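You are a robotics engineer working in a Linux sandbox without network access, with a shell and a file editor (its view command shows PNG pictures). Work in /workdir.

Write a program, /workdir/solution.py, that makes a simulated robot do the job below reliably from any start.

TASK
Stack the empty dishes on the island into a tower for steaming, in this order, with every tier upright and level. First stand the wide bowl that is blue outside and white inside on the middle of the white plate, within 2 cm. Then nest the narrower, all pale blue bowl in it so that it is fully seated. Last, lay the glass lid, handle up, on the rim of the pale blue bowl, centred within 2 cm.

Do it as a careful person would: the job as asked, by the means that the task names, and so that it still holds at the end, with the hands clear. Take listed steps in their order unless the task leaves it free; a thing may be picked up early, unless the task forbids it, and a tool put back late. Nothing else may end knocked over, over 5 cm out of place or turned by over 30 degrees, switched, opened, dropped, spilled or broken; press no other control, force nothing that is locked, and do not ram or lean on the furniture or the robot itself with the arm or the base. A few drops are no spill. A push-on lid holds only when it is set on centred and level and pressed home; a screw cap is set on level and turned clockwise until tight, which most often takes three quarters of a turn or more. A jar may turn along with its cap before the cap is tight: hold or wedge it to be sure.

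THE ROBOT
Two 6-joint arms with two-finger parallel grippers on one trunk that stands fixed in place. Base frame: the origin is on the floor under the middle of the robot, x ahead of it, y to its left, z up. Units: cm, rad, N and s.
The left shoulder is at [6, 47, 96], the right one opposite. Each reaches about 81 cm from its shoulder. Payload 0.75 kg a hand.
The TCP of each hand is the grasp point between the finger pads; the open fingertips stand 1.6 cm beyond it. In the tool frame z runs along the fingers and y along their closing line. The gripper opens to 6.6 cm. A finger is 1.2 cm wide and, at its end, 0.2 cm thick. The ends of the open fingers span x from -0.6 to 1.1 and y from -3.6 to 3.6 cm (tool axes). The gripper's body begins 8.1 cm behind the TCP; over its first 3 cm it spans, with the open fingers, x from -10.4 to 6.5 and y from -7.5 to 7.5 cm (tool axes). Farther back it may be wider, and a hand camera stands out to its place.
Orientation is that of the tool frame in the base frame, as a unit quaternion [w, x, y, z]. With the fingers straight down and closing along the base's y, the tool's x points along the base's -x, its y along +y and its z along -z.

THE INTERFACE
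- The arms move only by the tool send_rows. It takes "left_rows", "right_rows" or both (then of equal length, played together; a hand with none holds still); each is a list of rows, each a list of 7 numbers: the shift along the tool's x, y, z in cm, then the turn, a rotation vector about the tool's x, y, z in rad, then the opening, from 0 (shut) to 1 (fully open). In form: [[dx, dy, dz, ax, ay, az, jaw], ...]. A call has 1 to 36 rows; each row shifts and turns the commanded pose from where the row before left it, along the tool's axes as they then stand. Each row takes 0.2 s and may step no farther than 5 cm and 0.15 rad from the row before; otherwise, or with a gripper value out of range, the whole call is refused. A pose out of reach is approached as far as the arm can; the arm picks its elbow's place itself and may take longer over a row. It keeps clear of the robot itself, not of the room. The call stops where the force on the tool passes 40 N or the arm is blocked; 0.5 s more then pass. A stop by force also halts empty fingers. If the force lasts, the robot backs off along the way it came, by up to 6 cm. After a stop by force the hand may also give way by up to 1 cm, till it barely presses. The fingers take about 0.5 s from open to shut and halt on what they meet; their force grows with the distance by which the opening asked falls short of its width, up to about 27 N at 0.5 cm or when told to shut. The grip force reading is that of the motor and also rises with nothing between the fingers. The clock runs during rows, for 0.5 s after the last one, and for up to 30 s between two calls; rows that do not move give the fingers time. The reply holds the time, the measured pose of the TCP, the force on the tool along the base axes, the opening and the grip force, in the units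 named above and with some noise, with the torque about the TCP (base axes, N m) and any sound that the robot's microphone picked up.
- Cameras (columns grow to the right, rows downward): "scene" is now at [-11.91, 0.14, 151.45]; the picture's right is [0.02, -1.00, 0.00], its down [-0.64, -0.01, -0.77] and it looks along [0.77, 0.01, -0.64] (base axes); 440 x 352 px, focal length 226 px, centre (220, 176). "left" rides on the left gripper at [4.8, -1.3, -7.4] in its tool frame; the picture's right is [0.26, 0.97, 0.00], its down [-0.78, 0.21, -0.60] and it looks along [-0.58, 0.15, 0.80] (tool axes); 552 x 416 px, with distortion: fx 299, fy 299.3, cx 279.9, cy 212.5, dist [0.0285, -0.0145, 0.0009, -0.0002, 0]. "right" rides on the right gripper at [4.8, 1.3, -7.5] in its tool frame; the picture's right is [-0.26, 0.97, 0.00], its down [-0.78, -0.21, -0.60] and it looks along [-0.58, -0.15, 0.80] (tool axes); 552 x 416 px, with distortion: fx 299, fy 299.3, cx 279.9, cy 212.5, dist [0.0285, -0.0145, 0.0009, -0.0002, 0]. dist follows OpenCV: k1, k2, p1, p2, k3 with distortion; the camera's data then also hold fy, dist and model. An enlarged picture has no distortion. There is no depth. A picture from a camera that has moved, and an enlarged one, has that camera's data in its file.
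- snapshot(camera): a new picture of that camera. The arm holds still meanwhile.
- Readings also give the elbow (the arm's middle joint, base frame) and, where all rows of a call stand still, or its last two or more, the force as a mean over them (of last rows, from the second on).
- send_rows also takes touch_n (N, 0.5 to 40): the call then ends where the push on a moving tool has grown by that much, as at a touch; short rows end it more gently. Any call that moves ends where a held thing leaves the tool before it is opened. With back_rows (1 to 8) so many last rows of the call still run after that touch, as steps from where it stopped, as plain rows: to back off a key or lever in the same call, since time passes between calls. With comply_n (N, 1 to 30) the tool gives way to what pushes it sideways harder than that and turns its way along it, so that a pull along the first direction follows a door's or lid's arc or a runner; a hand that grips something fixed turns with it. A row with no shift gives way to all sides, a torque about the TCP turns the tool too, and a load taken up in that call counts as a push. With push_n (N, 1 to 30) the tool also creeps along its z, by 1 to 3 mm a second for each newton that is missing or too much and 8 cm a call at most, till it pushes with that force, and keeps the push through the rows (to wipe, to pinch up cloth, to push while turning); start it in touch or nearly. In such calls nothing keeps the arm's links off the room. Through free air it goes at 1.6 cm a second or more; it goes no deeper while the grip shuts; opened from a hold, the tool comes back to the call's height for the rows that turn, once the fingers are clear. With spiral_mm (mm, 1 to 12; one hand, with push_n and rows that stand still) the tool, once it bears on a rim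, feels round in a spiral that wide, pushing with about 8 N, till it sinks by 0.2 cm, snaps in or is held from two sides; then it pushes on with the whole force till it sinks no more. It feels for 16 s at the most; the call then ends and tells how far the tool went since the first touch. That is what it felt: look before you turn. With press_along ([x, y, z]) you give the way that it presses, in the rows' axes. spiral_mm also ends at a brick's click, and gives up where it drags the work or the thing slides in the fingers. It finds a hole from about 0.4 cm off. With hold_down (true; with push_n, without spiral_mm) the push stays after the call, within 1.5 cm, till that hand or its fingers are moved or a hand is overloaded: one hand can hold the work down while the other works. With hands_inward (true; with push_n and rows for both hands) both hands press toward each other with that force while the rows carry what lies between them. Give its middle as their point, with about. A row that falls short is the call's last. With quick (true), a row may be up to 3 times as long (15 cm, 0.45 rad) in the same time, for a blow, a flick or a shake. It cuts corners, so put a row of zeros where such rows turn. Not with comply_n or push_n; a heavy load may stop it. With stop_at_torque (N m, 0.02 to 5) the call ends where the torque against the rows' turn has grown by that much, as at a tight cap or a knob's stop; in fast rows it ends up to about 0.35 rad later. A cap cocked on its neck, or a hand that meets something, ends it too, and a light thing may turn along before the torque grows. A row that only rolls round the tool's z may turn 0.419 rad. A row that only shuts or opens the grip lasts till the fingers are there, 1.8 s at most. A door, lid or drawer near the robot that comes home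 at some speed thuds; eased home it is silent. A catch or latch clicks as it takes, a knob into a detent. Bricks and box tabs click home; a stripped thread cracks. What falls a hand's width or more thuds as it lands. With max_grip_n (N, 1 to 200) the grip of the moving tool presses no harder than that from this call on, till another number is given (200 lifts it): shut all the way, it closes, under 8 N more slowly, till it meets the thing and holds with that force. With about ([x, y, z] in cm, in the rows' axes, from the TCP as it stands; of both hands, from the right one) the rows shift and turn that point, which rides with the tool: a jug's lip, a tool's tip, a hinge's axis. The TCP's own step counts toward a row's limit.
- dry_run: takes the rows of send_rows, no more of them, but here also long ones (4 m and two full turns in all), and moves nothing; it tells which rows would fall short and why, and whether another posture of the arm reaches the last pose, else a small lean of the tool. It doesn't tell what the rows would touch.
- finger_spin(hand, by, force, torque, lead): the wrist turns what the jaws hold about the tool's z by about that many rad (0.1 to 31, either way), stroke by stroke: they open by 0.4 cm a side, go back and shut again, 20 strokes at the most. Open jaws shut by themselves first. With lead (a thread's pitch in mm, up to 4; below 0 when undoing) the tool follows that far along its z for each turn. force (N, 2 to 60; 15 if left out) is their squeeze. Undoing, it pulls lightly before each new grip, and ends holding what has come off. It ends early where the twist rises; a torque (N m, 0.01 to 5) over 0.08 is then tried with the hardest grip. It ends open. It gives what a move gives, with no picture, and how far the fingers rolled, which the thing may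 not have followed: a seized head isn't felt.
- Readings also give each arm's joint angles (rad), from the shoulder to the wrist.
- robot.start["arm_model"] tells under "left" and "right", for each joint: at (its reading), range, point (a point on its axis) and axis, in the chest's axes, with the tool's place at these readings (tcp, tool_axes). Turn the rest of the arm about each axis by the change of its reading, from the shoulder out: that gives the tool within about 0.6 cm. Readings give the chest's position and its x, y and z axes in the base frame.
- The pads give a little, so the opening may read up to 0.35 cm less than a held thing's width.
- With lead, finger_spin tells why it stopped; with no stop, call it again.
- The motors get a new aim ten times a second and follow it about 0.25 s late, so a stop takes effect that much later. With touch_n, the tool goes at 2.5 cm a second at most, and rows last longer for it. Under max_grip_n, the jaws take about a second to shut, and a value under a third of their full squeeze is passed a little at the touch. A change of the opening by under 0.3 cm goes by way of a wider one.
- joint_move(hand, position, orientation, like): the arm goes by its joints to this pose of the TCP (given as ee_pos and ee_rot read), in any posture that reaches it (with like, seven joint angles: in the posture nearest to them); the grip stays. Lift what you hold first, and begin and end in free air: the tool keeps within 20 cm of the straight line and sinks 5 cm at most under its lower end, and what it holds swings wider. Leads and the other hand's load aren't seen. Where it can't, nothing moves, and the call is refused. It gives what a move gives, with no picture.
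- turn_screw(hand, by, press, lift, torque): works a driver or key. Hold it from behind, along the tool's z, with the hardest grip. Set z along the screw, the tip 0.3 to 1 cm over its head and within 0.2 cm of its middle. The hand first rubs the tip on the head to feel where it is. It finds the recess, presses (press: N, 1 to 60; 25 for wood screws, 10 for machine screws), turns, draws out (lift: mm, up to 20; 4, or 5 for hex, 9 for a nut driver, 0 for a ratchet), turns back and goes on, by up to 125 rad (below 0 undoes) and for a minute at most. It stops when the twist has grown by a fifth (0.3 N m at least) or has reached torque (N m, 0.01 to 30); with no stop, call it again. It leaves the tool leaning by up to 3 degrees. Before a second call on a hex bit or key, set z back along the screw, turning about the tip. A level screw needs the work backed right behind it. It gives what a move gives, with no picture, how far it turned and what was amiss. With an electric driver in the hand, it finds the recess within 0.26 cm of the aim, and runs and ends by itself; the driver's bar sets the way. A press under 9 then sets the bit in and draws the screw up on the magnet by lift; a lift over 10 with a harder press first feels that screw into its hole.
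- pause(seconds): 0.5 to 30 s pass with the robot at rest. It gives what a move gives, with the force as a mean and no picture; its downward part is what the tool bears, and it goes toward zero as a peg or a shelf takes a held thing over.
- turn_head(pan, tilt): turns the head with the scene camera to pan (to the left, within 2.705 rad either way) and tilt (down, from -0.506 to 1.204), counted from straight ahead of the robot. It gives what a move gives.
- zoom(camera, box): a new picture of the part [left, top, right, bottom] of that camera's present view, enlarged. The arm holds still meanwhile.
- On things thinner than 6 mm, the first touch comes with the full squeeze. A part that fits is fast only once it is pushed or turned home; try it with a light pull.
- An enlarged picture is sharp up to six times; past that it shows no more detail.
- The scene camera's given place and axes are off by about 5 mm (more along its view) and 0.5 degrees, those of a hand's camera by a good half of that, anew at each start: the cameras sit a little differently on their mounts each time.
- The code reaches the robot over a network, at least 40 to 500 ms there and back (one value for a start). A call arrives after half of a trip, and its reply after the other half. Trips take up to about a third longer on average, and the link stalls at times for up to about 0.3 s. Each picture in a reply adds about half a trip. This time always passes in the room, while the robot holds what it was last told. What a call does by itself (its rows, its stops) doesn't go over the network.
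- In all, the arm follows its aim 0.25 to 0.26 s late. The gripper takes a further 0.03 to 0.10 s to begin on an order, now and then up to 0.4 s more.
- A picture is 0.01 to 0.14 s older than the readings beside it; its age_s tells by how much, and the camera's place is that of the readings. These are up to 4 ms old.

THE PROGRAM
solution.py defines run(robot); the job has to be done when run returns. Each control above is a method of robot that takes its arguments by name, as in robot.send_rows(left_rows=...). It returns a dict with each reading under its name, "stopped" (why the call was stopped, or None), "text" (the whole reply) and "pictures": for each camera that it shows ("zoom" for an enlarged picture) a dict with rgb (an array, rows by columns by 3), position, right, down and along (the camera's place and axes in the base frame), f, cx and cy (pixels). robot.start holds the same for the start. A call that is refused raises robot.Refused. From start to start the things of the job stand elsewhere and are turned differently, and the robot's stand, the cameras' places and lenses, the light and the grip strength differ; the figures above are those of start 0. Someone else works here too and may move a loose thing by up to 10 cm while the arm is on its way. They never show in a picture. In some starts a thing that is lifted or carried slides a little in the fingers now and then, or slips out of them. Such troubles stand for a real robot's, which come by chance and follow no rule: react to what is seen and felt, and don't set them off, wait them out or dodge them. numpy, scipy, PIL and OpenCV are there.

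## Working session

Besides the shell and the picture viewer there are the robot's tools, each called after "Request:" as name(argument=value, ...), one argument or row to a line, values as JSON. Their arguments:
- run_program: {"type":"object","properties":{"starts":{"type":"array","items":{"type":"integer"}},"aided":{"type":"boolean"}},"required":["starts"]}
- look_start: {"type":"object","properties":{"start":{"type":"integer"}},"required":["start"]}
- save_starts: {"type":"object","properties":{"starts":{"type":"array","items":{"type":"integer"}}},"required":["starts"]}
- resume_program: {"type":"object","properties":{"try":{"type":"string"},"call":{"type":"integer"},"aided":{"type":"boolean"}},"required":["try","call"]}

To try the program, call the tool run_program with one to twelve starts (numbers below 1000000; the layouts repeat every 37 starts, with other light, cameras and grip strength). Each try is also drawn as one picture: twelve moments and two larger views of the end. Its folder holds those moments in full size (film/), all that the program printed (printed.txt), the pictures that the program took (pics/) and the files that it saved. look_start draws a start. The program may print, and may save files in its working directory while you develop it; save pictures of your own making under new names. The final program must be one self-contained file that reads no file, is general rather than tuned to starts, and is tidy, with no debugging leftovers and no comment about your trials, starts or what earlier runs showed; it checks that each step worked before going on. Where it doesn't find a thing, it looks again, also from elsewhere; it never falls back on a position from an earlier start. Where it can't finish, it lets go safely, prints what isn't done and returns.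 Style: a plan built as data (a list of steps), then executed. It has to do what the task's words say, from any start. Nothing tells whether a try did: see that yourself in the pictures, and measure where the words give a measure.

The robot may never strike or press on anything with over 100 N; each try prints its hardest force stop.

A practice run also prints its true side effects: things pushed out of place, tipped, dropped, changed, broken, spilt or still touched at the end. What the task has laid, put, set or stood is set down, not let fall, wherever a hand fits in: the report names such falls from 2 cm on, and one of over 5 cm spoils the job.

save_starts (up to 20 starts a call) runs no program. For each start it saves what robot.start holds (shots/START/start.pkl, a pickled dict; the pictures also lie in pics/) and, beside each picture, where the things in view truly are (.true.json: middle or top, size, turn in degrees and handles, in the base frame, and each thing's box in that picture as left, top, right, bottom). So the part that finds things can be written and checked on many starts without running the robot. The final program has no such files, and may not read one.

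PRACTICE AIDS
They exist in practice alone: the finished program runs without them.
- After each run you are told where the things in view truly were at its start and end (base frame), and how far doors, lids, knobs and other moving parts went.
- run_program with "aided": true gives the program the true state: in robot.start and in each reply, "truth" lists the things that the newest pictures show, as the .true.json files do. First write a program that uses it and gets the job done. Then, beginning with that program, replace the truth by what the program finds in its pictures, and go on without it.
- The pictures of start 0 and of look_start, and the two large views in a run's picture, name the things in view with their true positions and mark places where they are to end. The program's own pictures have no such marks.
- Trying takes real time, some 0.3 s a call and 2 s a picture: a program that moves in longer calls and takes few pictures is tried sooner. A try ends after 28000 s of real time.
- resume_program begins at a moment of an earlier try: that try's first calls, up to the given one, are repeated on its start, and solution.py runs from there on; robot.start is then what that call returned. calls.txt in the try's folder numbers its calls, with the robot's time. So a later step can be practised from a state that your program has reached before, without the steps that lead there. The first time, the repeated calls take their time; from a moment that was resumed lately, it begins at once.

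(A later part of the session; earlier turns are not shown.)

```bash
cd /workdir; cat dev/p5_fit.py dev/p6_search.py
```

```text
# ---------------------------------------------------------------------------- fitting a dish to a picture

class View:
    """A picture without distortion, with the pose of its camera."""

    def __init__(self, picture, camera):
        self.eye, self.axes = camera.p, camera.R.T
        self.f, self.centre = picture["f"], np.array([picture["cx"], picture["cy"]])
        self.rgb = picture["rgb"].astype(np.float32)
        self.size = np.array(self.rgb.shape[1::-1])

    def depth(self, points):
        return (points - self.eye) @ self.axes[2]

    def pixels(self, points):
        local = (points - self.eye) @ self.axes.T
        return self.centre + self.f * local[..., :2] / np.maximum(local[..., 2:], 1e-3)

    def holds(self, points):
        pixels = self.pixels(points)
        return ((pixels > 2) & (pixels < self.size - 3)).all(-1) & (self.depth(points) > 1.5)

    @cached_property
    def gradients(self):
        return gradient_squares(self.rgb)

    @cached_property
    def stone(self):
        """Colour of the counter's speckled stone, the grainiest part of the picture."""
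        grain = graininess(self.rgb)
        return np.median(self.rgb[grain >= np.percentile(grain, 75)], axis=0) + 1.0


def graininess(rgb):
    grey = rgb.mean(2)
    return cv2.medianBlur(np.minimum(8 * np.abs(grey - cv2.blur(grey, (5, 5))), 255).astype(np.uint8), 15)


def gradient_squares(rgb):
    """Squares and product (xx, xy, yy) of a picture's colour gradient."""
    smooth = cv2.GaussianBlur(rgb, (0, 0), 0.8)
    gx, gy = (cv2.Sobel(smooth, cv2.CV_32F, *order, scale=1 / 8) for order in ((1, 0), (0, 1)))
    return np.dstack([(gx * gx).mean(2), (gx * gy).mean(2), (gy * gy).mean(2)])


def sample(image, pixels):
    grid = pixels.reshape(len(pixels), -1, 2).astype(np.float32)
    values = cv2.remap(image, grid, None, cv2.INTER_LINEAR)
    return values.reshape(pixels.shape[:-1] + image.shape[2:])


def hidden(points, eye, middles, radii):
    """Which points the balls hide from an eye."""
    rays = points - eye
    lengths = np.linalg.norm(rays, axis=-1)
    along = (middles - eye) @ np.swapaxes(rays / lengths[..., None], -1, -2)
    beside = ((middles - eye) ** 2).sum(-1)[..., None] - along ** 2
    return ((beside < radii[:, None] ** 2) & (along > 0) & (along < lengths[..., None, :] + radii[:, None])).any(-2)


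def walled_off(points, eye, shells, pose):
    """Which points the shells of a dish at a pose hide from an eye."""
    rays = points[:, None] + np.arange(0.4, 30, 0.2)[:, None] * unit(eye - points)[:, None]
    local = (rays - pose.p) @ pose.R
    radius, height = np.hypot(local[..., 0], local[..., 1]), local[..., 2]
    walled = np.zeros(len(points), bool)
    for shell in shells:
        radii, heights = np.transpose(shell)
        inside = radius < np.interp(height, heights, radii, left=0)
        walled |= (np.diff(inside) & (height[:, 1:] < heights[-1] + 0.1)).any(1)
    return walled


def behind(points, eye, others):
    """Which points any of some pairs of dish and pose hide from an eye."""
    return np.any([np.zeros(len(points), bool)] + [walled_off(points, eye, dish.shells, pose) for dish, pose in others], axis=0)


def edges(view, dish, pose, spacing=5.0):
    """Points of a dish that should show as edges, and the edges' directions in the picture."""
    eye_height = (view.eye - pose.p) @ pose.R[:, 2]
    loops = [(pose.points(circle(*ring)), [shell for shell in dish.shells if shell[-1][1] > min(ring[1] + 0.3, eye_height)])
             for ring in dish.rings]
    for number, shell in enumerate(dish.shells):
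        body = pose.points(np.vstack([circle(*level) for level in shell]))
        hull = cv2.convexHull(view.pixels(body).astype(np.float32), returnPoints=False)[:, 0]
        loops.append((body[hull], dish.shells[number + 1:]))
    points, directions = [], []
    for loop, covers in loops:
        loop = np.vstack([loop, loop[:1]])
        pixels = np.clip(view.pixels(loop), -view.size, 2 * view.size)
        run = np.r_[0, np.linalg.norm(np.diff(pixels, axis=0), axis=1).cumsum()]
        at = np.arange(0, run[-1], spacing)[:, None] + [-2, 0, 2]
        spots = np.stack([np.interp(at, run, axis, period=run[-1] or 1) for axis in loop.T], -1)
        spots = spots[view.holds(spots[:, 1]) & ~walled_off(spots[:, 1], view.eye, covers, pose)]
        points.append(spots[:, 1])
        directions.append(unit(view.pixels(spots[:, 2]) - view.pixels(spots[:, 0])))
    return np.vstack(points), np.vstack(directions)


def edge_profiles(view, pixels, along, across, reach):
    """How much the picture looks like an edge running `along`, and how steep it is, out to `reach` pixels across."""
    offsets = np.arange(-reach, reach + 1.0)[:, None, None] * across[:, None, None]
    xx, xy, yy = np.moveaxis(sample(view.gradients, pixels[:, None, None] + offsets
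                                    + np.arange(-6, 7, 1.5)[:, None] * along[:, None, None]), -1, 0)
    nx, ny = across.T[:, :, None, None]
    steep = np.maximum(nx * nx * xx + 2 * nx * ny * xy + ny * ny * yy, 0)
    straight = (steep - 3 * (xx + yy - steep)) / (xx + yy + 2.0)
    return np.maximum(straight, -0.5).mean(-1), np.sqrt(steep).mean(-1)


def summits(profiles):
    """Where the profiles have a maximum, and its exact offset from their middle."""
    before, here, after = profiles[:, :-2], profiles[:, 1:-1], profiles[:, 2:]
    offset = np.arange(here.shape[1]) - here.shape[1] // 2 + 0.5 * (before - after) / np.minimum(before - 2 * here + after, -1e-6)
    return (here > before) & (here >= after), offset


def edge_peaks(straight, steep):
    """Likely edges in the profiles: the profile's number, the offset in pixels and a weight.

    A border between smooth glaze and speckled stone of like colour is faint: it is straight without being the steepest.
    """
    weight = straight[:, 1:-1]
    sharp, sharp_at = summits(steep)
    faint, faint_at = summits(steep * np.maximum(straight, 0))
    faint &= cv2.dilate((sharp & (weight > 0.4)).astype(np.uint8), np.ones((1, 3))) == 0
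    peaks = np.nonzero((sharp | faint) & (weight > 0.2))
    return peaks[0], np.where(sharp, sharp_at, faint_at)[peaks], weight[peaks]


@dataclass
class Fit:
    pose: Pose
    support: float             # share of the edges in view that the picture bears out
    count: int                 # number of edge points in view


def best_fit(fits):
    return max(fits, key=lambda fit: fit.support)


def fit_dish(view, dish, guess, spread, pivot=None, balls=None, others=()):
    """The pose of a dish that best explains the edges in a view.

    `spread` tells how far it may be from the guess: shifted in x, y, z and tilted about its own x, y round `pivot`.
    `balls` (an arm) and `others` (pairs of dish and pose) hide parts of it.
    """
    pivot = guess.p if pivot is None else pivot
    spread = np.array(spread, float) + 1e-4
    rng = np.random.default_rng(0)
    state = np.zeros(5)

    def posed(state):
        shift, tilt = np.split(state * spread, [3])
        R = turn(guess.R[:, :2] @ tilt)
        return Pose(pivot + shift + R @ (guess.p - pivot), R @ guess.R)

    for narrowing in (2.5, 1.0, 0.4, 0.0, 0.0):
        pose = posed(state)
        points, along = edges(view, dish, pose)
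        seen = ~behind(points, view.eye, others)
        if balls is not None and len(points):
            seen &= ~hidden(points, view.eye, *balls)
        if seen.sum() < 15:
            return Fit(guess, 0.0, 0)
        points, along = points[seen], along[seen]
        across, pixels = along[:, ::-1] * [1, -1], view.pixels(points)
        local = pose.inverse().points(points)
        slopes = np.stack([((view.pixels(posed(state + 0.01 * d).points(local)) - pixels) * across).sum(1) / 0.01
                           for d in np.eye(5)], 1)
        reach = int(np.clip(narrowing * np.percentile(np.linalg.norm(slopes, axis=1), 80), 5, 90))
        row, offset, weight = edge_peaks(*edge_profiles(view, pixels, along, across, reach))
        if len(row) < 15:
            return Fit(guess, 0.0, len(points))
        slack = 1.0 + reach / 25

        def agreement(steps):
            """For each step of the state and each peak, how well the peak fits."""
            return weight * np.exp(-0.5 * ((steps @ slopes[row].T - offset) / slack) ** 2)

        steps = np.zeros((1, 5))
        if narrowing:
            picks = rng.choice(len(row), (1500, 2 + (spread > 0.01).sum() // 2), p=weight / weight.sum())
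            A = slopes[row[picks]]
            wanted = np.swapaxes(A, 1, 2) @ offset[picks][..., None] - 4 * state[:, None]
            steps = np.vstack([steps, np.linalg.solve(np.swapaxes(A, 1, 2) @ A + 4 * np.eye(5), wanted)[..., 0]])
        for keep in (20, 20, 20, 20, 1, 1):
            best = np.maximum.reduceat(agreement(steps), np.flatnonzero(np.diff(row, prepend=-1)), axis=1)
            steps = steps[np.argsort(1.5 * ((state + steps) ** 2).sum(1) - best.sum(1))[:keep]]
            A = np.swapaxes(agreement(steps)[..., None] * slopes[row], 1, 2) / (3 * slack ** 2)
            steps = np.linalg.solve(A @ slopes[row] + np.eye(5), (A @ offset - state)[..., None])[..., 0]
        state = state + steps[0]
    borne_out = np.unique(row[(np.abs(slopes[row] @ steps[0] - offset) < 2.0) & (weight > 0.4)])
    return Fit(posed(state), len(borne_out) / len(points), len(points))


def looks_like(view, dish, pose, others=()):
    """Whether a view shows the colours of a dish at a pose, as far as `others` do not hide it."""
    arc = heading(azimuth_of((view.eye - pose.p) @ pose.R) + np.linspace(-0.7, 0.7, 25))
    for patch in dish.patches:
        points = pose.points(patch.radius * arc + patch.height * UP)
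        points = points[view.holds(points)]
        if len(points) < 10:
            return False
        if behind(points, view.eye, others).mean() > 0.2:
            continue
        red, green, blue = (sample(view.rgb, view.pixels(points)) / view.stone).T
        brightness = (red + green + blue) / 3
        if not (patch.brightness[0] < np.median(brightness) < patch.brightness[1]
                and patch.blueness[0] < np.median((blue - red) / (blue + red + 0.02)) < patch.blueness[1]
                and np.median(np.abs(np.diff(brightness))) < patch.roughness * np.median(brightness)):
            return False
    return True


# ---------------------------------------------------------------------------- searching the counter

CELL = 0.25


class CounterMap:
    """The counter as seen from above, put together from views that share one eye."""

    def __init__(self, views):
        self.views, self.eye = views, views[0].eye
        x, y = np.mgrid[10:100:CELL, -75:75:CELL]
        self.grid = np.dstack([x, y, np.full_like(x, COUNTER_Z)])
        self.rgb = np.zeros(self.grid.shape, np.float32)
        for view in views:
            held = view.holds(self.grid)
            self.rgb[held] = (160 * sample(view.rgb, view.pixels(self.grid)) / view.stone)[held]

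    def scale(self, height):
        """How much larger things at a height show than on the counter."""
        return (self.eye[2] - COUNTER_Z) / (self.eye[2] - COUNTER_Z - height)

    def peaks(self, score, least, height):
        """Upright poses on the counter under what shows at the peaks of a score and lies at a height, the best first."""
        peaks = (score == cv2.dilate(score, np.ones((13, 13)))) & (score > least)
        spots = self.grid[peaks][np.argsort(-score[peaks])[:25]]
        return [upright(flat(self.eye + (spot - self.eye) / self.scale(height)) + COUNTER_Z * UP) for spot in spots]

    def rims(self, dish):
        """Poses at which a ring like the dish's rim and its colours show."""
        radius, height = max(dish.shells[0])
        xx, xy, yy = np.moveaxis(gradient_squares(self.rgb), -1, 0)
        v, u = np.mgrid[-52:53, -52:53]
        twice = 2 * np.arctan2(v, u)
        score = -1.0
        for stretch in (0.97, 1.0, 1.03):
            band = np.exp(-0.3 * (np.hypot(u, v) - radius * self.scale(height) * stretch / CELL) ** 2)
            score = np.maximum(score, sum(cv2.filter2D(part / (xx + yy + 6.0), -1, band * wave / band.sum())
                                          for part, wave in ((xx - yy, np.cos(twice)), (2 * xy, np.sin(twice)))))
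        return [pose for pose in self.peaks(score, 0.15, height) if any(looks_like(view, dish, pose) for view in self.views)]

    def pale_patches(self):
        """Poses of the pale bowl on its side at which a smooth patch of its colour and size shows."""
        red, _, blue = np.moveaxis(cv2.blur(self.rgb, (5, 5)), -1, 0)
        pale = (self.smooth & (blue > 1.02 * red) & (blue < 2 * red) & (blue > 80)).astype(np.float32)
        score = cv2.GaussianBlur(pale, (0, 0), 3.5 / CELL) - cv2.GaussianBlur(pale, (0, 0), 7.0 / CELL)
        return [PALE.lying(pose.p)[0] for pose in self.peaks(score, 0.1, 5.0)]

    @cached_property
    def smooth(self):
        grain = graininess(self.rgb)
        return grain <= 0.3 * np.percentile(grain, 90)

    @cached_property
    def bare(self):
        colour = cv2.blur(self.rgb, (11, 11))
        return ~self.smooth & (colour.mean(2) > 70) & (np.ptp(colour, axis=2) < 0.25 * colour.mean(2))

    def hob_corner(self):
        """The point of the counter's front edge in line with where the stone ends toward the right."""
        widths = self.bare.sum(1)
        front = np.argmax(widths > 0.6 * widths.max())
        shares = self.bare[front + int(8 / CELL):front + int(45 / CELL)].mean(0)
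        return self.grid[front, np.argmin(np.cumsum(shares - 0.2))]

    def free_spots(self, dish, pose):
        """Places, 1 cm apart, with enough bare stone round them for a dish that is taken from a pose."""
        free = self.bare | (gap(self.grid, pose.p) < dish.radius + 1.5)
        room = cv2.distanceTransform(np.pad(free, 1).astype(np.uint8), cv2.DIST_L2, 5)[1:-1, 1:-1] * CELL
        return self.grid[::4, ::4][room[::4, ::4] > dish.radius + 1.5]


class HeadCamera:
    """The scene camera, which enlarges what it is asked to look at."""

    def __init__(self, robot):
        self.robot = robot
        self.picture = robot.start["pictures"]["scene"]
        self.shift = np.zeros(3)

    def view_of(self, picture):
        return View(picture, camera_pose(picture).shifted(self.shift))

    @property
    def eye(self):
        return self.shift + self.picture["position"]

    def face(self, point):
        way = point - self.eye
        self.robot.turn_head(pan=float(azimuth_of(way)), tilt=float(min(np.arctan2(-way[2], gap(way, 0)), 1.2)))
        self.picture = self.robot.snapshot(camera="scene")["pictures"]["scene"]

    def look(self, point, half_width=16.0):
        """An enlarged view round a point; the head turns if that lies at the picture's edge."""
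        if not self.view_of(self.picture).holds(point + circle(10.0, 0.0, 8)).all():
            self.face(point)
        whole = self.view_of(self.picture)
        half = whole.size * np.clip(half_width * whole.f / whole.depth(point) / whole.size[0], 1 / 12, 1 / 2)
        middle = np.clip(whole.pixels(point), half, whole.size - half)
        reply = self.robot.zoom(camera="scene", box=np.r_[middle - half, middle + half].tolist())
        return self.view_of(reply["pictures"]["zoom"])

    def map(self, y=0.0):
        return CounterMap([self.look(np.array([50.0, y + side, COUNTER_Z + 3]), 40.0) for side in (24, -24)])
```

```bash
cd /workdir; cat dev/p3_arm.py dev/p4_plan.py
```

```text
# ---------------------------------------------------------------------------- the arms

FULL_OPENING = 6.6
CRUISE_Z = COUNTER_Z + 18.0    # an empty hand travels above this height
EASY_REACH = 55.5              # with the wrist farther from the shoulder, friction may read as a stopping force
EASY_LEVER = 50.0              # with a longer lever the shoulder may fail to lift a dish
HELD_BACK = 0.35               # a hand that stays so far short of its goal touches something
SAG = np.radians([0, 1.0, 0, 0, 0, 0])     # how far the joints give under a dish's weight

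# Standard deviations of the six joint zeros and the shoulder's place, and of a dish's place and tilt seen from the hand.
FIRST_DOUBT = np.r_[np.radians([1.0, 0.5, 0.5, 2.0, 1.2, 2.5]), 0.7, 0.7, 0.5]
DRIFT = np.r_[np.radians([0.1, 0.2, 0.2, 0.3, 0.3, 0.3]), 0.3, 0.3, 0.2]
SIGHT_NOISE = np.repeat([0.15, 0.014], 3)


def play(q):
    """How far each joint trails its command; the shoulder trails more the farther out the arm is."""
    outreach = (np.cos(q[1]) + np.cos(q[1] + q[2])) / 2
    return np.radians([0.15, 0.65 + 0.65 * outreach ** 2, 0.45, 0.24, 0.3, 0.2])


def hand_balls(opening):
    """The gripper as balls (x, y, z, radius) in the tool frame."""
    balls = [(0, 0, -12.5, 3.8), (0, 0, -16, 3.8), (0, 0, -20, 4.0), (-7.8, 0, -10.8, 3.2), (-4.5, 0, -12.5, 2.2),
             (5.3, 0, -8.2, 2.0)]
    for side in (-1, 1):
        balls += [(0, side * 2.2, -10, 3.0), (0, side * 5.6, -9.8, 2.4)]
        balls += [(0.2, side * (opening / 2 + 0.75 * r), z, r)
                  for z, r in ((1.0, 0.6), (0.0, 0.7), (-1.3, 1.0), (-3.0, 1.4), (-5.0, 1.9), (-7.0, 2.2))]
    return np.array(balls, float)


class Arm:
    """One arm: its kinematics, and moves that make up for the play and the zero errors of its joints."""

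    def __init__(self, robot, side):
        self.robot, self.side = robot, side
        self.reading = robot.start
        model = robot.start["arm_model"][side]
        shoulder, elbow, wrist = (np.array(model["point"][i]) for i in (1, 3, 5))
        self.shoulder = shoulder + robot.start["chest position"]
        self.upper, self.fore = np.linalg.norm(elbow - shoulder), np.linalg.norm(wrist - elbow)
        self.hand = np.linalg.norm(model["tcp"] - wrist)

        tcp = Pose(np.array(robot.start[side + "_ee_pos"], float),
                   Rotation.from_quat(np.roll(robot.start[side + "_ee_rot"], -1)).as_matrix())
        self.camera = tcp.inverse() @ camera_pose(robot.start["pictures"][side])
        self.zero = self.joints(tcp) - self.motor_angles
        self.bias = np.zeros(6)
        self.doubt = np.diag(FIRST_DOUBT ** 2)
        self.lead = np.zeros(6)
        self.opening = FULL_OPENING
        self.home = self.forward(np.array([0.15 * np.sign(shoulder[1]), 1.75, -1.35, 0.0, 1.6, 0.0]))

    @property
    def motor_angles(self):
        mirror = -np.sign(self.shoulder[1])
        return np.delete(self.reading[self.side + "_joint angles"], 2) * [mirror, -1, -1, mirror, 1, mirror]

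    @property
    def angles(self):
        return self.motor_angles + self.zero + self.bias

    @property
    def pose(self):
        return self.forward(self.angles)

    @property
    def width(self):
        return self.reading[self.side + "_width"]

    def wrist(self, pose):
        """Place of the wrist for a TCP pose, from the shoulder."""
        return pose.p - self.hand * pose.R[..., 2] - self.shoulder

    def forward(self, q):
        """TCP pose for joints (azimuth, upper arm's elevation, elbow bend, roll, pitch, roll)."""
        fore = heading(q[..., 0], q[..., 1] + q[..., 2])
        R = axes_from(heading(q[..., 0] + np.pi / 2), fore) @ Rotation.from_euler("ZYZ", q[..., 3:]).as_matrix()
        elbow = self.shoulder + self.upper * heading(q[..., 0], q[..., 1])
        return Pose(elbow + self.fore * fore + self.hand * R[..., 2], R)

    def joints(self, pose):
        """The elbow-up joints for a TCP pose; one out of reach gives a straight arm."""
        w = self.wrist(pose)
        azimuth = azimuth_of(w)
        cos_bend = ((w ** 2).sum(-1) - self.upper ** 2 - self.fore ** 2) / (2 * self.upper * self.fore)
        bend = -np.arccos(np.clip(cos_bend, -1, 1))
        rise = (np.arctan2(w[..., 2], gap(w, 0))
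                - np.arctan2(self.fore * np.sin(bend), self.upper + self.fore * np.cos(bend)))
        W = np.swapaxes(axes_from(heading(azimuth + np.pi / 2), heading(azimuth, rise + bend)), -1, -2) @ pose.R
        return np.stack([azimuth, rise, bend, np.arctan2(W[..., 1, 2], W[..., 0, 2]),
                         np.arccos(np.clip(W[..., 2, 2], -1, 1)), np.arctan2(W[..., 2, 1], -W[..., 2, 0])], -1)

    def strain(self, pose, least_bend=0.2):
        """How awkward a TCP pose is; infinite where the arm cannot take it."""
        _, rise, bend, roll, pitch, spin = np.moveaxis(np.abs(self.joints(pose)), -1, 0)
        fits = ((bend > least_bend) & (bend < 2.6) & (rise < 2.6)
                & (roll < 2.2) & (pitch > 0.15) & (pitch < 2.1) & (spin < 2.8))
        cost = (8 * np.maximum(0.9 - bend, 0) ** 2 + 6 * np.maximum(0.78 - bend, 0)
                + 2 * np.maximum(0.45 - pitch, 0) + 0.1 * roll + 0.05 * spin)
        return np.where(fits, cost, np.inf)

    def lever(self, pose, load):
        """Mean lever about the shoulder of the arm at a TCP pose with a dish at a point."""
        elbow = self.upper * np.cos(self.joints(pose)[..., 1])
        return (elbow + gap(self.wrist(pose), 0) + gap((pose.p + load) / 2, self.shoulder)) / 3

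    def balls(self, pose, opening):
        """Middles and radii of the balls that make up the gripper and the forearm."""
        hand = hand_balls(opening)
        q = self.joints(pose)
        fore = heading(q[..., 0], q[..., 1] + q[..., 2])[..., None, :]
        forearm = (self.shoulder + self.wrist(pose))[..., None, :] - np.arange(4.0, self.fore, 4.0)[:, None] * fore
        return (np.concatenate([pose.points(hand[:, :3]), forearm], -2),
                np.concatenate([hand[:, 3], np.full(forearm.shape[-2], 3.6)]))

    def lowest(self, pose):
        """Height of the gripper's lowest point."""
        hand = hand_balls(FULL_OPENING)
        return (pose.points(hand[:, :3])[..., 2] - hand[:, 3]).min(-1)

    def raised(self, pose, by):
        """A TCP pose shifted upward by a vector, and drawn in so that a nearly straight arm stretches no more."""
        reach = np.maximum(np.linalg.norm(self.wrist(pose), axis=-1) + 0.1, EASY_REACH)
        wrist = self.wrist(pose) + by
        excess = gap(wrist, 0) - np.sqrt(np.maximum(reach ** 2 - wrist[..., 2] ** 2, 0))
        return pose.shifted(by - np.maximum(excess, 0)[..., None] * unit(flat(wrist)))

    def view(self):
        picture = self.robot.zoom(camera=self.side, box=[0, 0, *self.robot.start["pictures"][self.side]["rgb"].shape[1::-1]])
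        return View(picture["pictures"]["zoom"], self.pose @ self.camera)

    def calibrate(self, seen, known, height):
        """Corrects the joints' zeros and the shoulder's place, so that a dish `seen` from the hand is where it is `known`."""
        in_tool = self.pose.inverse() @ seen

        def miss(change):
            dish = self.forward(self.angles + change[:6]).shifted(change[6:]) @ in_tool
            return np.r_[dish.above(height) - known.above(height), (dish.R - known.R)[:, 2]]

        slopes = np.transpose([miss(1e-4 * d) - miss(np.zeros(9)) for d in np.eye(9)]) / 1e-4
        doubt = self.doubt + np.diag(DRIFT ** 2)
        gain = doubt @ slopes.T @ np.linalg.inv(slopes @ doubt @ slopes.T + np.diag(SIGHT_NOISE ** 2))
        change = -gain @ miss(np.zeros(9))
        self.bias, self.shoulder = self.bias + change[:6], self.shoulder + change[6:]
        self.doubt = doubt - gain @ slopes @ doubt

    def send(self, rows):
        """Plays rows of shift and turn; False if the robot stopped them."""
        rows = [[*map(float, row), self.opening / FULL_OPENING] for row in rows]
        for first in range(0, len(rows), 36):
            self.reading = self.robot.send_rows(**{self.side + "_rows": rows[first:first + 36]})
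            if self.reading["stopped"]:
                self.lead = -SAG * (self.opening == 0)
                return False
        return True

    def follow(self, path, pressing):
        """Runs through joint positions, each joint commanded ahead by its play in the way it goes."""
        aims = [path[0] + self.lead]
        for last, q in zip(path, path[1:]):
            self.lead = np.clip(self.lead + 10 * (q - last), -play(q), play(q))
            aims.append(q + self.lead)
        poses = self.forward(np.array(aims) - self.bias)
        rows = []
        for i in range(1, len(aims)):
            step = poses[i - 1].inverse() @ poses[i]
            count = int(max(np.linalg.norm(step.p) / 4.5, np.linalg.norm(turn_vector(step.R)) / 0.14)) + 1
            rows += [np.r_[step.p, turn_vector(step.R)] / count] * count
        if not self.send(rows):
            return False
        if pressing:
            self.lead = aims[-1] - self.angles
        return True

    def path(self, start, goal, step, straight):
        """Joint positions between two TCP poses, about `step` apart."""
        length = max(np.linalg.norm(goal.p - start.p), 30 * np.linalg.norm(turn_vector(goal.R @ start.R.T)))
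        shares = np.linspace(0, 1, int(length / 12) + 2 if straight else 2)
        knots = self.joints(start.toward(goal, shares))
        count = int(max(length, 20 * np.abs(np.diff(knots, axis=0)).sum(0).max()) / step) + 1
        return np.stack([np.interp(np.linspace(0, 1, count + 1), shares, joint) for joint in knots.T], 1)

    def move(self, goal, step=1.5, straight=True, pressing=False):
        """Moves the TCP to a pose, taking up the move again after a stop. False if it does not get there."""
        return any(self.follow(self.path(self.pose, goal, step, straight), pressing) for _ in range(6))

    def reach(self, goal, step=1.5, within=0.2):
        """Moves straight to a pose and corrects what is missing; if something holds the hand back, it eases off again."""
        misses = []
        while len(misses) < 4 and self.move(goal, step) and np.linalg.norm(self.pose.p - goal.p) > within:
            misses.append(np.linalg.norm(self.pose.p - goal.p))
            if len(misses) == 3 and misses[2] > max(0.7 * misses[0], HELD_BACK):
                self.lead = self.lead + len(misses) * (self.joints(goal) - self.angles)
                self.move(self.pose)
                break
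        return np.linalg.norm(self.pose.p - goal.p) < 1.5

    def travel(self, goal):
        """Takes the empty hand to a pose, up and over all that stands on the counter."""
        for extra in (1.0, 4.0, 8.0, 12.0):
            out, over = (self.raised(pose, max(CRUISE_Z + extra - self.lowest(pose), 0) * UP)
                         for pose in (self.pose, goal))
            if self.lowest(self.forward(self.path(out, over, 3.5, False))).min() > CRUISE_Z:
                break
        return ((self.lowest(self.pose) > CRUISE_Z + extra - 1 or self.move(out, 2.0))
                and self.move(over, 3.5, straight=False) and self.reach(goal, 2.0, within=1.0))

    def rest(self):
        self.send(np.zeros((3, 6)))

    def open_to(self, opening):
        self.opening = opening
        self.rest()


# ---------------------------------------------------------------------------- choosing grips and ways

YAWS = np.radians(np.arange(-180, 180, 10.0))
STANDOFF = 5.5                 # how far above its grip the hand waits
HEADROOM = 2.8                 # how high a carried dish passes over others
ON_WALL = 3.9                  # a longer stretch of the fingers on a curved wall twists the bowl round


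def grip_pose(dish, lean, flip, short=0.0):
    """TCP pose in the dish's frame: on the wall below the rim or on the knob, leaning about the closing line."""
    radius, height = dish.pinch
    down = heading(0.0, -dish.flare - np.pi / 2)
    fingers = np.cos(lean) * down + np.sin(lean) * np.array([0.0, 1.0, 0.0])
    half = min(dish.bite / np.cos(lean), ON_WALL) / 2
    inward = half * np.cos(lean) * down + (half - 1.6) * fingers if dish.bite else -short * fingers
    return Pose([radius, 0.0, height] + inward, axes_from(flip * heading(0.0, -dish.flare), fingers))


def way_out(dish, pose):
    """Direction along the gripped wall in which the fingers leave a dish at a pose."""
    return pose.R @ heading(0.0, np.pi / 2 - dish.flare)


def backed_off(arm, dish, pose, grip, distance):
    """TCP pose at a distance from its grip on a dish at a pose."""
    return arm.raised(pose @ grip, distance * way_out(dish, pose))


def clearance(middles, radii, others):
    """Least distance of balls from the counter and from the things that stand in `others`."""
    room = np.min([middles[..., 2] - COUNTER_Z] + [thing.distance(middles, pose) for thing, pose in others.items()], axis=0)
    return (room - radii).min(-1)


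def body_clearance(arm, pose, opening, others):
    """Clearance of the gripper and the forearm, but for the fingers' ends."""
    middles, radii = arm.balls(pose, opening)
    return clearance(middles[..., radii > 1.2, :], radii[radii > 1.2], others)


def station_cost(arm, dish, grip, poses, opening, others, eye, sight, least_bend=0.4, least_room=0.25):
    """Cost of holding a dish by a grip at each of some poses; `sight` weighs how much the arm hides it from the eye."""
    tcp = poses @ grip
    room = body_clearance(arm, tcp, opening, others)
    rim = poses.points(circle(*dish.bulk[0], 36))
    cost = (0.7 * arm.strain(tcp, least_bend) + 0.3 * arm.strain(arm.raised(tcp, 10 * UP)) + 0.3 * np.maximum(3.0 - room, 0)
            + 0.5 * np.maximum(arm.lever(tcp, poses.p) - EASY_LEVER + 1.5, 0)
            + sight * hidden(rim, eye, *arm.balls(tcp, opening)).mean(-1))
    return np.where(room > least_room, cost, np.inf)


def carry_height(dish, start, end, others):
    """Height of the foot at which a dish passes over all that stands along its way."""
    way = np.linspace(start.p, end.p, 30)
    tops = [top[2] for other in DISHES if other in others for top, radius in other.cylinders(others[other])
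            if gap(way, top).min() < radius + dish.radius + 3.5]
    return max(tops + [start.p[2], end.p[2]]) + HEADROOM + 3.5 * np.sin(start.tilt)


@dataclass
class Carry:
    """A way to take a dish from one pose to another with one arm."""
    cost: float
    arm: Arm
    grip: Pose
    start: Pose
    end: Pose
    height: float

    def passable(self, dish, others):
        arm = self.arm
        a, b = (arm.raised(pose @ self.grip, (self.height - pose.p[2]) * UP) for pose in (self.start, self.end))
        way = a.toward(b, np.linspace(0, 1, 16))
        waiting = backed_off(arm, dish, self.start, self.grip, STANDOFF)
        return (np.isfinite(arm.strain(way)).all() and np.abs(np.diff(arm.joints(way), axis=0)).max() < 0.5
                and body_clearance(arm, way, 2.0, others).min() > 2.0
                and np.isfinite(arm.strain(waiting)) and body_clearance(arm, waiting, dish.wide_open, others) > 1.0)


def plan_carry(arms, dish, start, end, others, eye, short=0.0):
    """The easiest Carry between two poses of a dish, whatever their yaw, or None."""
    height = carry_height(dish, start, end, others)
    lowest = max(start.p[2], end.p[2]) + HEADROOM
    sag, flips = (0.5, (1,)) if dish is LID else (2.0, (1, -1))
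    starts, ends = start.spun(YAWS), end.spun(YAWS)
    turning = np.arccos(np.clip((np.einsum("iab,jab->ij", starts.R, ends.R) - 1) / 2, -1, 1))
    options = []
    for arm in arms:
        for lean in np.radians(np.arange(-dish.lean, dish.lean + 1, 5)):
            for flip in flips:
                grip = grip_pose(dish, lean, flip, short)
                taking = station_cost(arm, dish, grip, starts, dish.wide_open, others, eye, 1.0)
                putting = station_cost(arm, dish, grip, ends, dish.loose + 0.9, others, eye, 2.0)
                total = taking[:, None] + putting + 0.15 * turning + sag * lean ** 2
                i, j = np.unravel_index(total.argmin(), total.shape)
                options += [Carry(total[i, j] + 0.05 * (height + extra - lowest), arm, grip, start.spun(YAWS[i]),
                                  end.spun(YAWS[j]), height + extra) for extra in (0.0, 3.0) if np.isfinite(total[i, j])]
    carry = next((carry for carry in sorted(options, key=lambda c: c.cost) if carry.passable(dish, others)), None)
    if dish is LID and not short and (carry is None or carry.arm.lever(carry.start @ carry.grip, start.p) > EASY_LEVER + 4):
        return plan_carry(arms, dish, start, end, others, eye, 1.0) or carry
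    return carry


def look_pose(arm, middle, R, distance):
    """TCP pose with the axes R that puts a point, at a distance from the hand's camera, into the free part of its picture."""
    return Pose(middle - R @ (arm.camera.p + distance * arm.camera.R @ unit(np.array([0.0, -0.2, 1.0]))), R)


def outward_axes(arm, point):
    """Tool axes with the fingers down and a little away from the shoulder, toward a point."""
    azimuth = azimuth_of(point - arm.shoulder)
    return axes_from(heading(azimuth + np.pi / 2), heading(azimuth, 0.45 - np.pi / 2))


def plan_looks(arm, dish, tcp, where):
    """TCP poses from which the hand's camera sees the whole dish, those most like the pose `tcp` first."""
    middle, rim = dish.middle(where[dish]), where[dish].points(circle(*dish.bulk[0], 24))
    options = []
    for share in np.linspace(0, 1, 6):
        R = tcp.toward(Pose(tcp.p, outward_axes(arm, middle)), share).R
        for distance in (23.0, 27.0, 32.0, 38.0):
            pose = look_pose(arm, middle, R, distance)
            eye = (pose @ arm.camera).p
            steepness = unit(eye - middle)[2]
            covered = behind(rim, eye, [(other, where[other]) for other in DISHES if other is not dish]).mean()
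            cost = (arm.strain(pose, 0.5) + share + 0.04 * distance + 3 * covered
                    + 6 * max(0.42 - steepness, 0) + 2 * max(steepness - 0.8, 0))
            if np.isfinite(cost) and clearance(*arm.balls(pose, FULL_OPENING), where) > 3.5:
                options.append((cost, pose))
    return [pose for _, pose in sorted(options, key=lambda option: option[0])]
```

```bash
cd /workdir; cat dev/p7_task.py
```

```text
# ---------------------------------------------------------------------------- keeping track of the dishes

CLEAR = 0.55                   # support at which a fit is believed
CLEAR_COVERED = 0.42           # the same for a dish under others
LEVEL = np.radians(4.0)
TIPPED = np.radians(55.0)

# How far a dish may be from a guess: shifted in x, y, z and tilted about its own x, y.
RESTING = (1.3, 1.3, 0.0, 0.06, 0.06)
ASKEW = (2.0, 2.0, 1.5, 0.25, 0.25)
LYING = (2.0, 2.0, 0.2, 0.04, 0.2)
HELD = (0.8, 0.8, 0.6, 0.13, 0.13)
FROM_HAND = (1.0, 1.0, 0.8, 0.07, 0.07)


class Mishap(Exception):
    """Something did not go as planned."""


def expect(condition, otherwise):
    if not condition:
        raise Mishap(otherwise)


class Kitchen:
    """The arms, the head camera and where the dishes were last seen."""

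    def __init__(self, robot):
        self.arms = [Arm(robot, "left"), Arm(robot, "right")]
        self.head = HeadCamera(robot)
        self.where = {}
        self.fixtures = {}

    def others(self, dish):
        return {other: pose for other, pose in self.where.items() if other is not dish}

    def obstacles(self, dish=None):
        return {**self.others(dish), **self.fixtures}

    def load_on(self, dish):
        """The dishes that rest in or on a dish, from the bottom up."""
        return [other for other in DISHES[DISHES.index(dish) + 1:] if dish in self.where and other in self.where
                and gap(self.where[other].p, self.where[dish].p) < dish.radius - 2]

    def room(self, dish, pose):
        """How far the middle of a dish at a pose is from the nearest other dish."""
        return min([np.inf] + [gap(dish.middle(pose), at.p) - other.radius for other, at in self.others(dish).items()])

    def resting(self, dish, point):
        """The upright pose of a dish over a point, on the counter or on the lower tiers that are there."""
        heights = [pose.p[2] + other.seat for other, pose in self.where.items()
                   if other in DISHES[:DISHES.index(dish)] and gap(pose.p, point) < other.radius - 2]
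        return upright(flat(point) + max(heights, default=COUNTER_Z) * UP)

    def fit(self, view, dish, guess, spread, pivot=None):
        """Fits a dish to a view, and once more if it lies far from the guess."""
        middles, radii = map(np.concatenate, zip(*(arm.balls(arm.pose, arm.width) for arm in self.arms)))
        apart = np.linalg.norm(middles - view.eye, axis=1) > radii + 1.5
        covers = (middles[apart], radii[apart]), self.others(dish).items()
        fit = fit_dish(view, dish, guess, spread, pivot, *covers)
        if np.linalg.norm(fit.pose.p - guess.p) > 1.0 or fit.support < CLEAR:
            fit = best_fit([fit, fit_dish(view, dish, fit.pose, spread, pivot, *covers)])
        return fit

    def fit_free(self, view, dish, guess):
        """The best fit near a guess of a dish that bears nothing: upright, askew on another dish, or on its side."""
        def doubtful(fit):
            return fit.support < dish.clear + 0.1 or fit.pose.tilt > LEVEL

        middle = dish.middle(guess)
        fit = self.fit(view, dish, self.resting(dish, middle), RESTING)
        if doubtful(fit) and guess.tilt < TIPPED and self.room(dish, guess) < dish.radius:
            askew = self.fit(view, dish, guess, ASKEW, middle)
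            if askew.support > fit.support + 0.05 and askew.pose.p[2] > COUNTER_Z - 0.7:
                fit = askew
        if doubtful(fit) and dish.on_side:
            lying = best_fit(self.fit(view, dish, pose, LYING, dish.middle(pose)) for pose in dish.lying(middle))
            fit = best_fit([fit, self.fit(view, dish, self.resting(dish, dish.middle(lying.pose)), RESTING)])
            # Seen from its foot, a bowl on its side has much the outline of a standing one.
            if lying.support > fit.support + 0.18 and self.room(dish, lying.pose) > 2.0:
                fit = lying
        return fit

    def confirm(self, dish, guess, view=None):
        """Looks for a resting dish near a guess and notes its pose; False if it is not there."""
        view = view or self.head.look(dish.middle(guess))
        if self.load_on(dish):
            fit = self.fit(view, dish, self.resting(dish, guess.p), RESTING)
            found = fit.support > CLEAR_COVERED
        else:
            fit = self.fit_free(view, dish, guess)
            found = fit.support > dish.clear and looks_like(view, dish, fit.pose, self.others(dish).items())
        if found:
            self.where[dish] = fit.pose if fit.pose.tilt > LEVEL else self.squared(dish, fit.pose)
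        return found

    def squared(self, dish, pose):
        """The upright resting pose with the same middle of the rim."""
        return self.resting(dish, pose.above(dish.bulk[0][1]))

    def viewpoints(self):
        """Maps of the counter, each from somewhere else, with the view to confirm finds in (None: the head's)."""
        for y in (0.0, 25.0, -25.0):
            if y:
                self.head.face(np.array([50.0, y, COUNTER_Z]))
            yield self.head.map(y), None
        self.head.face(np.array([50.0, 0.0, COUNTER_Z]))
        for arm in self.arms:
            for y in (0.6, 0.1):
                middle = np.array([52.0, y * arm.shoulder[1], COUNTER_Z])
                arrived = arm.travel(look_pose(arm, middle, outward_axes(arm, middle), 48.0))
                view = arm.view()
                arm.travel(arm.home)
                if arrived:
                    yield CounterMap([view]), view

    def take_stock(self):
        """Finds every dish again where it was, or else searches for it."""
        for dish in [dish for dish in DISHES if dish in self.where and not self.confirm(dish, self.where[dish])]:
            del self.where[dish]
        viewpoints = self.viewpoints()
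        while missing := [dish for dish in DISHES if dish not in self.where]:
            counter, view = next(viewpoints, (None, None))
            expect(counter, "cannot find the " + " or the ".join(dish.name for dish in missing))
            for dish in missing:
                stacked = [self.resting(dish, pose.p) for pose in self.where.values()]
                patches = counter.pale_patches()[:3] if dish is PALE else []
                any(self.confirm(dish, guess) or view and self.confirm(dish, guess, view)
                    for guess in counter.rims(dish)[:3] + patches + stacked)

    def level_head(self):
        """Corrects the head camera's given height by how large the dishes on the counter look."""
        fits = [self.fit(self.head.look(dish.middle(pose)), dish, pose, (1.5, 1.5, 1.5, 0, 0))
                for dish, pose in self.where.items()]
        rises = [fit.pose.p[2] - pose.p[2] for fit, pose in zip(fits, self.where.values()) if fit.support > CLEAR]
        self.head.shift -= np.mean(rises or [0.0]) * UP

    def plan(self, dish, start, end, arms=None):
        return plan_carry(arms or self.arms, dish, start, end, self.obstacles(dish), self.head.eye)

    def plan_aside(self, dish, end):
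        """The easiest Carry to a bare spot of the counter from which the dish can go on to `end`, and both ways' cost."""
        spots = [spot for spot in self.head.map().free_spots(dish, self.where[dish])
                 if all(gap(spot, pose.p) > other.radius + dish.radius_below(other.height) + 2.5
                        for other, pose in self.others(dish).items())]
        tried, best = [], (None, np.inf)
        for spot in sorted(spots, key=lambda spot: max(gap(spot, arm.shoulder) for arm in self.arms)):
            if len(tried) < (8 if best[0] else 24) and all(gap(spot, other) > 3.5 for other in tried):
                tried.append(spot)
                there = self.plan(dish, self.where[dish], upright(spot))
                on = there and self.plan(dish, upright(spot), end)
                if on and there.cost + on.cost < best[1]:
                    best = there, there.cost + on.cost
        return best


# ---------------------------------------------------------------------------- moving one dish

class Transfer:
    """Takes a dish along a Carry, onto a base or (without one) onto the counter, and watches it on the way."""

    def __init__(self, kitchen, dish, carry, base, fussy):
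        self.kitchen, self.dish, self.carry, self.base, self.fussy = kitchen, dish, carry, base, fussy
        self.arm, self.where = carry.arm, kitchen.where
        self.grip = carry.grip
        self.offset = np.zeros(3)
        self.troubles = (Mishap, self.arm.robot.Refused)

    def run(self):
        try:
            for step in (self.align, self.take, self.draw_in, self.try_hold, self.lift, self.bring, self.set_down):
                step()
        except self.troubles as trouble:
            print(f"{self.dish.name}: {trouble}")
            if self.holding:
                self.put_back()
        self.let_go()

    @property
    def holding(self):
        return self.arm.opening == 0 and self.arm.width > 0.1

    @property
    def held(self):
        """Pose of the dish in the hand."""
        return self.arm.pose @ self.grip.inverse()

    def check_unmoved(self):
        """Makes sure that the dish still stands where the hand is going, and follows it if it has shifted a little."""
        was = self.where[self.dish]
        fit = self.kitchen.fit(self.kitchen.head.look(self.dish.middle(was)), self.dish, was, (1, 1, 0, 0, 0))
        if fit.count > 60:
            expect(fit.support > CLEAR and gap(fit.pose.p, was.p) < 1.1, "it has been moved")
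            self.where[self.dish] = fit.pose
            self.carry.start = Pose(fit.pose.p, self.carry.start.R)

    def align(self):
        """Looks at the dish from the hand, to learn where the hand truly is."""
        arm, dish = self.arm, self.dish
        for look in plan_looks(arm, dish, self.carry.start @ self.grip, self.kitchen.obstacles())[:9:3]:
            expect(arm.travel(look), "the arm was stopped on its way")
            view = arm.view()
            self.check_unmoved()
            seen = self.kitchen.fit(view, dish, self.where[dish], FROM_HAND, arm.pose.p)
            if seen.support > CLEAR + 0.05:
                arm.calibrate(seen.pose, self.where[dish], dish.pinch[1])
                self.carry = self.kitchen.plan(dish, self.where[dish], self.carry.end, [arm]) or self.carry
                self.grip = self.carry.grip
                return
        raise Mishap("the hand's camera does not see it")

    def take(self):
        arm = self.arm

        def above(distance):
            return backed_off(arm, self.dish, self.carry.start, self.grip, distance)

        arm.opening = self.dish.wide_open
        expect(arm.travel(above(STANDOFF)) and arm.reach(above(STANDOFF), within=0.4), "the hand cannot get above it")
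        self.check_unmoved()
        expect(arm.move(above(1.5), 0.8) and arm.reach(above(0.0), 0.6), "the fingers cannot get round it")
        short = (arm.pose.p - above(0.0).p) @ way_out(self.dish, self.carry.start)
        if short > HELD_BACK:
            self.grip = self.carry.grip = self.carry.start.inverse() @ above(short + 0.35)
        self.check_unmoved()
        arm.reach(above(0.0), 0.6, within=0.4)
        arm.open_to(0.0)
        expect(self.dish.width[0] < arm.width < self.dish.width[1], "the fingers have no proper hold of it")

    def go(self, tcp, step, within=0.3):
        """Moves the held dish."""
        arrived = self.arm.reach(tcp, step, within)
        if self.holding:
            self.where[self.dish] = self.held
        expect(self.holding, "it slipped out of the fingers")
        expect(arrived, "the arm was stopped while carrying it")

    def watch(self, lower=0.0):
        """Measures how the dish sits in the fingers, and again while that keeps changing."""
        kitchen, dish = self.kitchen, self.dish
        for _ in range(4):
            guess = self.held
            view = kitchen.head.look(dish.middle(guess) - lower * UP)
            fit = kitchen.fit(view, dish, guess, HELD, self.arm.pose.p)
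            if fit.support < CLEAR + 0.2:
                fit = best_fit([fit, kitchen.fit(view, dish, guess, ASKEW, self.arm.pose.p)])
            if fit.support > CLEAR:
                self.where[dish] = fit.pose
                self.grip = fit.pose.inverse() @ self.arm.pose
                if np.linalg.norm(fit.pose.p - guess.p) < 1.0:
                    break
            elif fit.count < 60:
                break
            self.arm.rest()
        expect(fit.support > CLEAR or fit.count < 60, "it is not in the hand as it should be")
        return view

    def watch_base(self, view):
        """Follows the base; the tiers above the wide bowl move with that."""
        tier = WIDE if self.base is PALE else self.base
        was = self.where[tier]
        fit = self.kitchen.fit(view, tier, was, (1, 1, 0, 0, 0))
        if fit.count > 30:
            expect(fit.support > CLEAR_COVERED and gap(fit.pose.p, was.p) < 3, f"the {tier.name} has been moved")
            for dish in {tier, self.base}:
                self.where[dish] = self.where[dish].shifted(fit.pose.p - was.p)

    def aim(self, pose):
        """TCP pose that brings the dish to a pose, or to one as near to it in yaw and tilt as the arm reaches."""
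        yaws, tilts, ways = (grid.ravel() for grid in np.meshgrid(np.linspace(-0.7, 0.7, 15), (0.0, 0.05, 0.1, 0.15), YAWS[::4]))
        poses = Pose(pose.p, turn(tilts[:, None] * heading(ways)) @ pose.spun(yaws).R)
        cost = 2 * np.abs(yaws) + 35 * tilts + station_cost(self.arm, self.dish, self.grip, poses, self.dish.loose + 0.9,
                                                            self.kitchen.obstacles(self.dish), self.kitchen.head.eye, 1.0, 0.22, -0.7)
        expect(np.isfinite(cost.min()), "its place is out of reach")
        return (poses @ self.grip)[cost.argmin()]

    @property
    def seat(self):
        """Where the foot is to stand."""
        return self.where[self.base].above(self.base.seat) if self.base else self.carry.end.p

    def over_seat(self, height):
        return self.arm.raised(self.aim(Pose(self.seat - self.offset, self.carry.end.R)), height * UP)

    def draw_in(self):
        """Slides a dish that stands too far out to be lifted a little nearer along the counter."""
        arm, start = self.arm, self.carry.start
        excess = arm.lever(arm.pose, start.p) - EASY_LEVER
        way = min(1.3 * excess, 5.0) * unit(flat(arm.shoulder - start.p))
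        if excess > 0.5 and self.kitchen.room(self.dish, start.shifted(way)) > self.dish.radius + 0.5:
            self.carry.start = start.shifted(way)
            self.go(arm.pose.shifted(way), 0.5, within=1.0)

    def try_hold(self):
        """Lifts the dish a little, and checks that it has not slid toward the fingertips."""
        self.go(self.arm.raised(self.arm.pose, 3.5 * UP), 0.8, within=1.0)
        self.watch()
        slid = self.grip.above(1.0)[2] - self.carry.grip.above(1.0)[2]
        expect(slid < 1.0 or not self.fussy, "it has slid in the fingers")

    def lift(self):
        """Raises the dish to its carrying height, turning the hand so that it hangs level unless it lay on its side."""
        for _ in range(2):
            tilt = self.held.tilt
            level = Pose(self.arm.pose.p, (self.held.levelled() @ self.grip).R)
            if tilt > TIPPED or not np.isfinite(self.arm.strain(level)):
                level = self.arm.pose
            foot = (level @ self.grip.inverse()).p
            self.go(self.arm.raised(level, max(self.carry.height - foot[2], 0) * UP), 1.0, within=0.6)
            if not 2 * LEVEL < tilt < TIPPED:
                break
            self.watch()

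    def bring(self):
        """Carries the dish to just above its place."""
        height = self.carry.height - self.seat[2]
        self.go(self.over_seat(height), 1.5, within=0.6)
        for _ in range(3):
            view = self.watch(lower=height / 2)
            if self.base:
                self.watch_base(view)
            tcp = self.over_seat(height)
            if np.linalg.norm((tcp @ self.grip.inverse()).p - self.held.p) < 0.8:
                break
            self.go(tcp, 1.0, within=0.4)

    def press(self):
        """Lowers the dish until it bears on its seat."""
        seated = self.over_seat(0.0)
        for depth in (0.3, 0.9, 1.5, 2.1):
            height = self.arm.pose.p[2]
            self.arm.move(seated.shifted(-depth * UP), 0.4, pressing=True)
            if depth > 0.3 and height - self.arm.pose.p[2] < 0.25 or self.arm.pose.p[2] < seated.p[2] - 0.9:
                break

    def set_down(self):
        """Stands the dish on its seat, and once more if it comes to stand off the middle; a nested bowl centres itself."""
        for _ in range(3):
            self.go(self.over_seat(1.8), 0.8)
            self.watch()
            self.go(self.over_seat(1.5), 0.6, within=0.2)
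            self.press()
            self.where[self.dish] = down = self.held.shifted((self.seat - self.held.p) * UP)
            fit = self.kitchen.fit(self.kitchen.head.look(self.dish.middle(down)), self.dish, down,
                                   (0.8, 0.8, 0.0, 0.08, 0.08))
            miss = flat(fit.pose.p - self.seat)
            if not (self.holding and self.base in (PLATE, PALE) and fit.support > CLEAR and np.linalg.norm(miss) > 0.8):
                break
            self.offset += 0.7 * miss

    def put_back(self):
        """Stands the held dish where it came from; failing that, lowers it where it is."""
        place = self.kitchen.resting(self.dish, self.dish.middle(self.carry.start)).p
        self.base, self.carry.end, self.offset = None, Pose(place, self.carry.start.levelled().R), np.zeros(3)
        try:
            if gap(self.held.p, self.seat) > 3.0 or self.held.tilt > TIPPED:
                self.lift()
                self.bring()
            self.set_down()
        except self.troubles:
            if self.holding:
                drop = self.held.p[2] - self.kitchen.resting(self.dish, self.held.p).p[2]
                self.arm.move(self.arm.pose.shifted(-(drop + 0.5) * UP), 0.5, pressing=True)

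    def let_go(self):
        """Eases off, opens the fingers, draws them out along the wall and parks the arm."""
        arm = self.arm
        if arm.opening == 0:
            arm.move(arm.pose)
            arm.open_to(min(arm.width + self.dish.loose, FULL_OPENING))
        start, out = arm.pose, way_out(self.dish, self.held if self.held.tilt > TIPPED else self.held.levelled())
        for distance in (1.5, 3.5, STANDOFF):
            arm.move(arm.raised(start, distance * out), 0.7)
        arm.opening = FULL_OPENING
        expect(arm.travel(arm.home), f"the {arm.side} arm cannot be parked")


# ---------------------------------------------------------------------------- the job

ATTEMPTS = 12
BASES = {WIDE: PLATE, PALE: WIDE, LID: PALE}


def park_arms(kitchen):
    for arm in kitchen.arms:
        expect(arm.travel(arm.home), f"the {arm.side} arm cannot be parked")


def find_dishes(kitchen):
    kitchen.take_stock()
    kitchen.level_head()
    kitchen.take_stock()


def find_hob(kitchen):
    kitchen.fixtures[HOB] = upright(kitchen.head.map().hob_corner())


def sits(kitchen, dish, within):
    pose = kitchen.where[dish]
    return gap(pose.p, kitchen.where[BASES[dish]].p) < within and pose.tilt < LEVEL


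def next_transfer(kitchen, dish, fussy):
    """The Transfer that brings a dish nearer to its base.

    What lies in the way is put aside first. The dish goes by way of the counter if it lies on its side,
    or if one arm does not easily reach both places.
    """
    base = BASES[dish]
    in_the_way = [other for other in kitchen.load_on(base) + kitchen.load_on(dish) if other is not dish]
    moved = max(in_the_way, key=DISHES.index, default=dish)
    end = kitchen.resting(moved, kitchen.where[base].p)
    carry = None if in_the_way or kitchen.where[dish].tilt > TIPPED else kitchen.plan(dish, kitchen.where[dish], end)
    aside, cost = kitchen.plan_aside(moved, end) if carry is None or carry.cost > 3.5 else (None, np.inf)
    if carry and carry.cost < cost + 1.0:
        return Transfer(kitchen, dish, carry, base, fussy)
    expect(aside, f"no arm can take the {moved.name} where it has to go")
    return Transfer(kitchen, moved, aside, None, fussy)


def stack(kitchen, top):
    """Builds the tower up to a dish, and sets again any tier that does not sit level and centred."""
    for attempt in range(ATTEMPTS + 1):
        fussy = attempt < 5
        amiss = [dish for dish in DISHES[1:DISHES.index(top) + 1]
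                 if not sits(kitchen, dish, 1.2 if fussy and dish is top else 1.8)]
        if not amiss:
            return
        expect(attempt < ATTEMPTS, f"the {amiss[0].name} does not come to sit level and centred")
        next_transfer(kitchen, amiss[0], fussy).run()
        kitchen.take_stock()


PLAN = [
    ("park the arms", park_arms),
    ("find the dishes", find_dishes),
    ("find the hob", find_hob),
    ("stand the wide bowl on the plate", stack, WIDE),
    ("nest the pale bowl in the wide bowl", stack, PALE),
    ("lay the lid on the pale bowl", stack, LID),
]


def run(robot):
    kitchen = Kitchen(robot)
    for number, (title, step, *dishes) in enumerate(PLAN):
        try:
            step(kitchen, *dishes)
        except (Mishap, robot.Refused) as trouble:
            print(f"Stopped: {trouble}. Not done: {', '.join(title for title, *_ in PLAN[number:])}.")
            return
        print("Done:", title)
```

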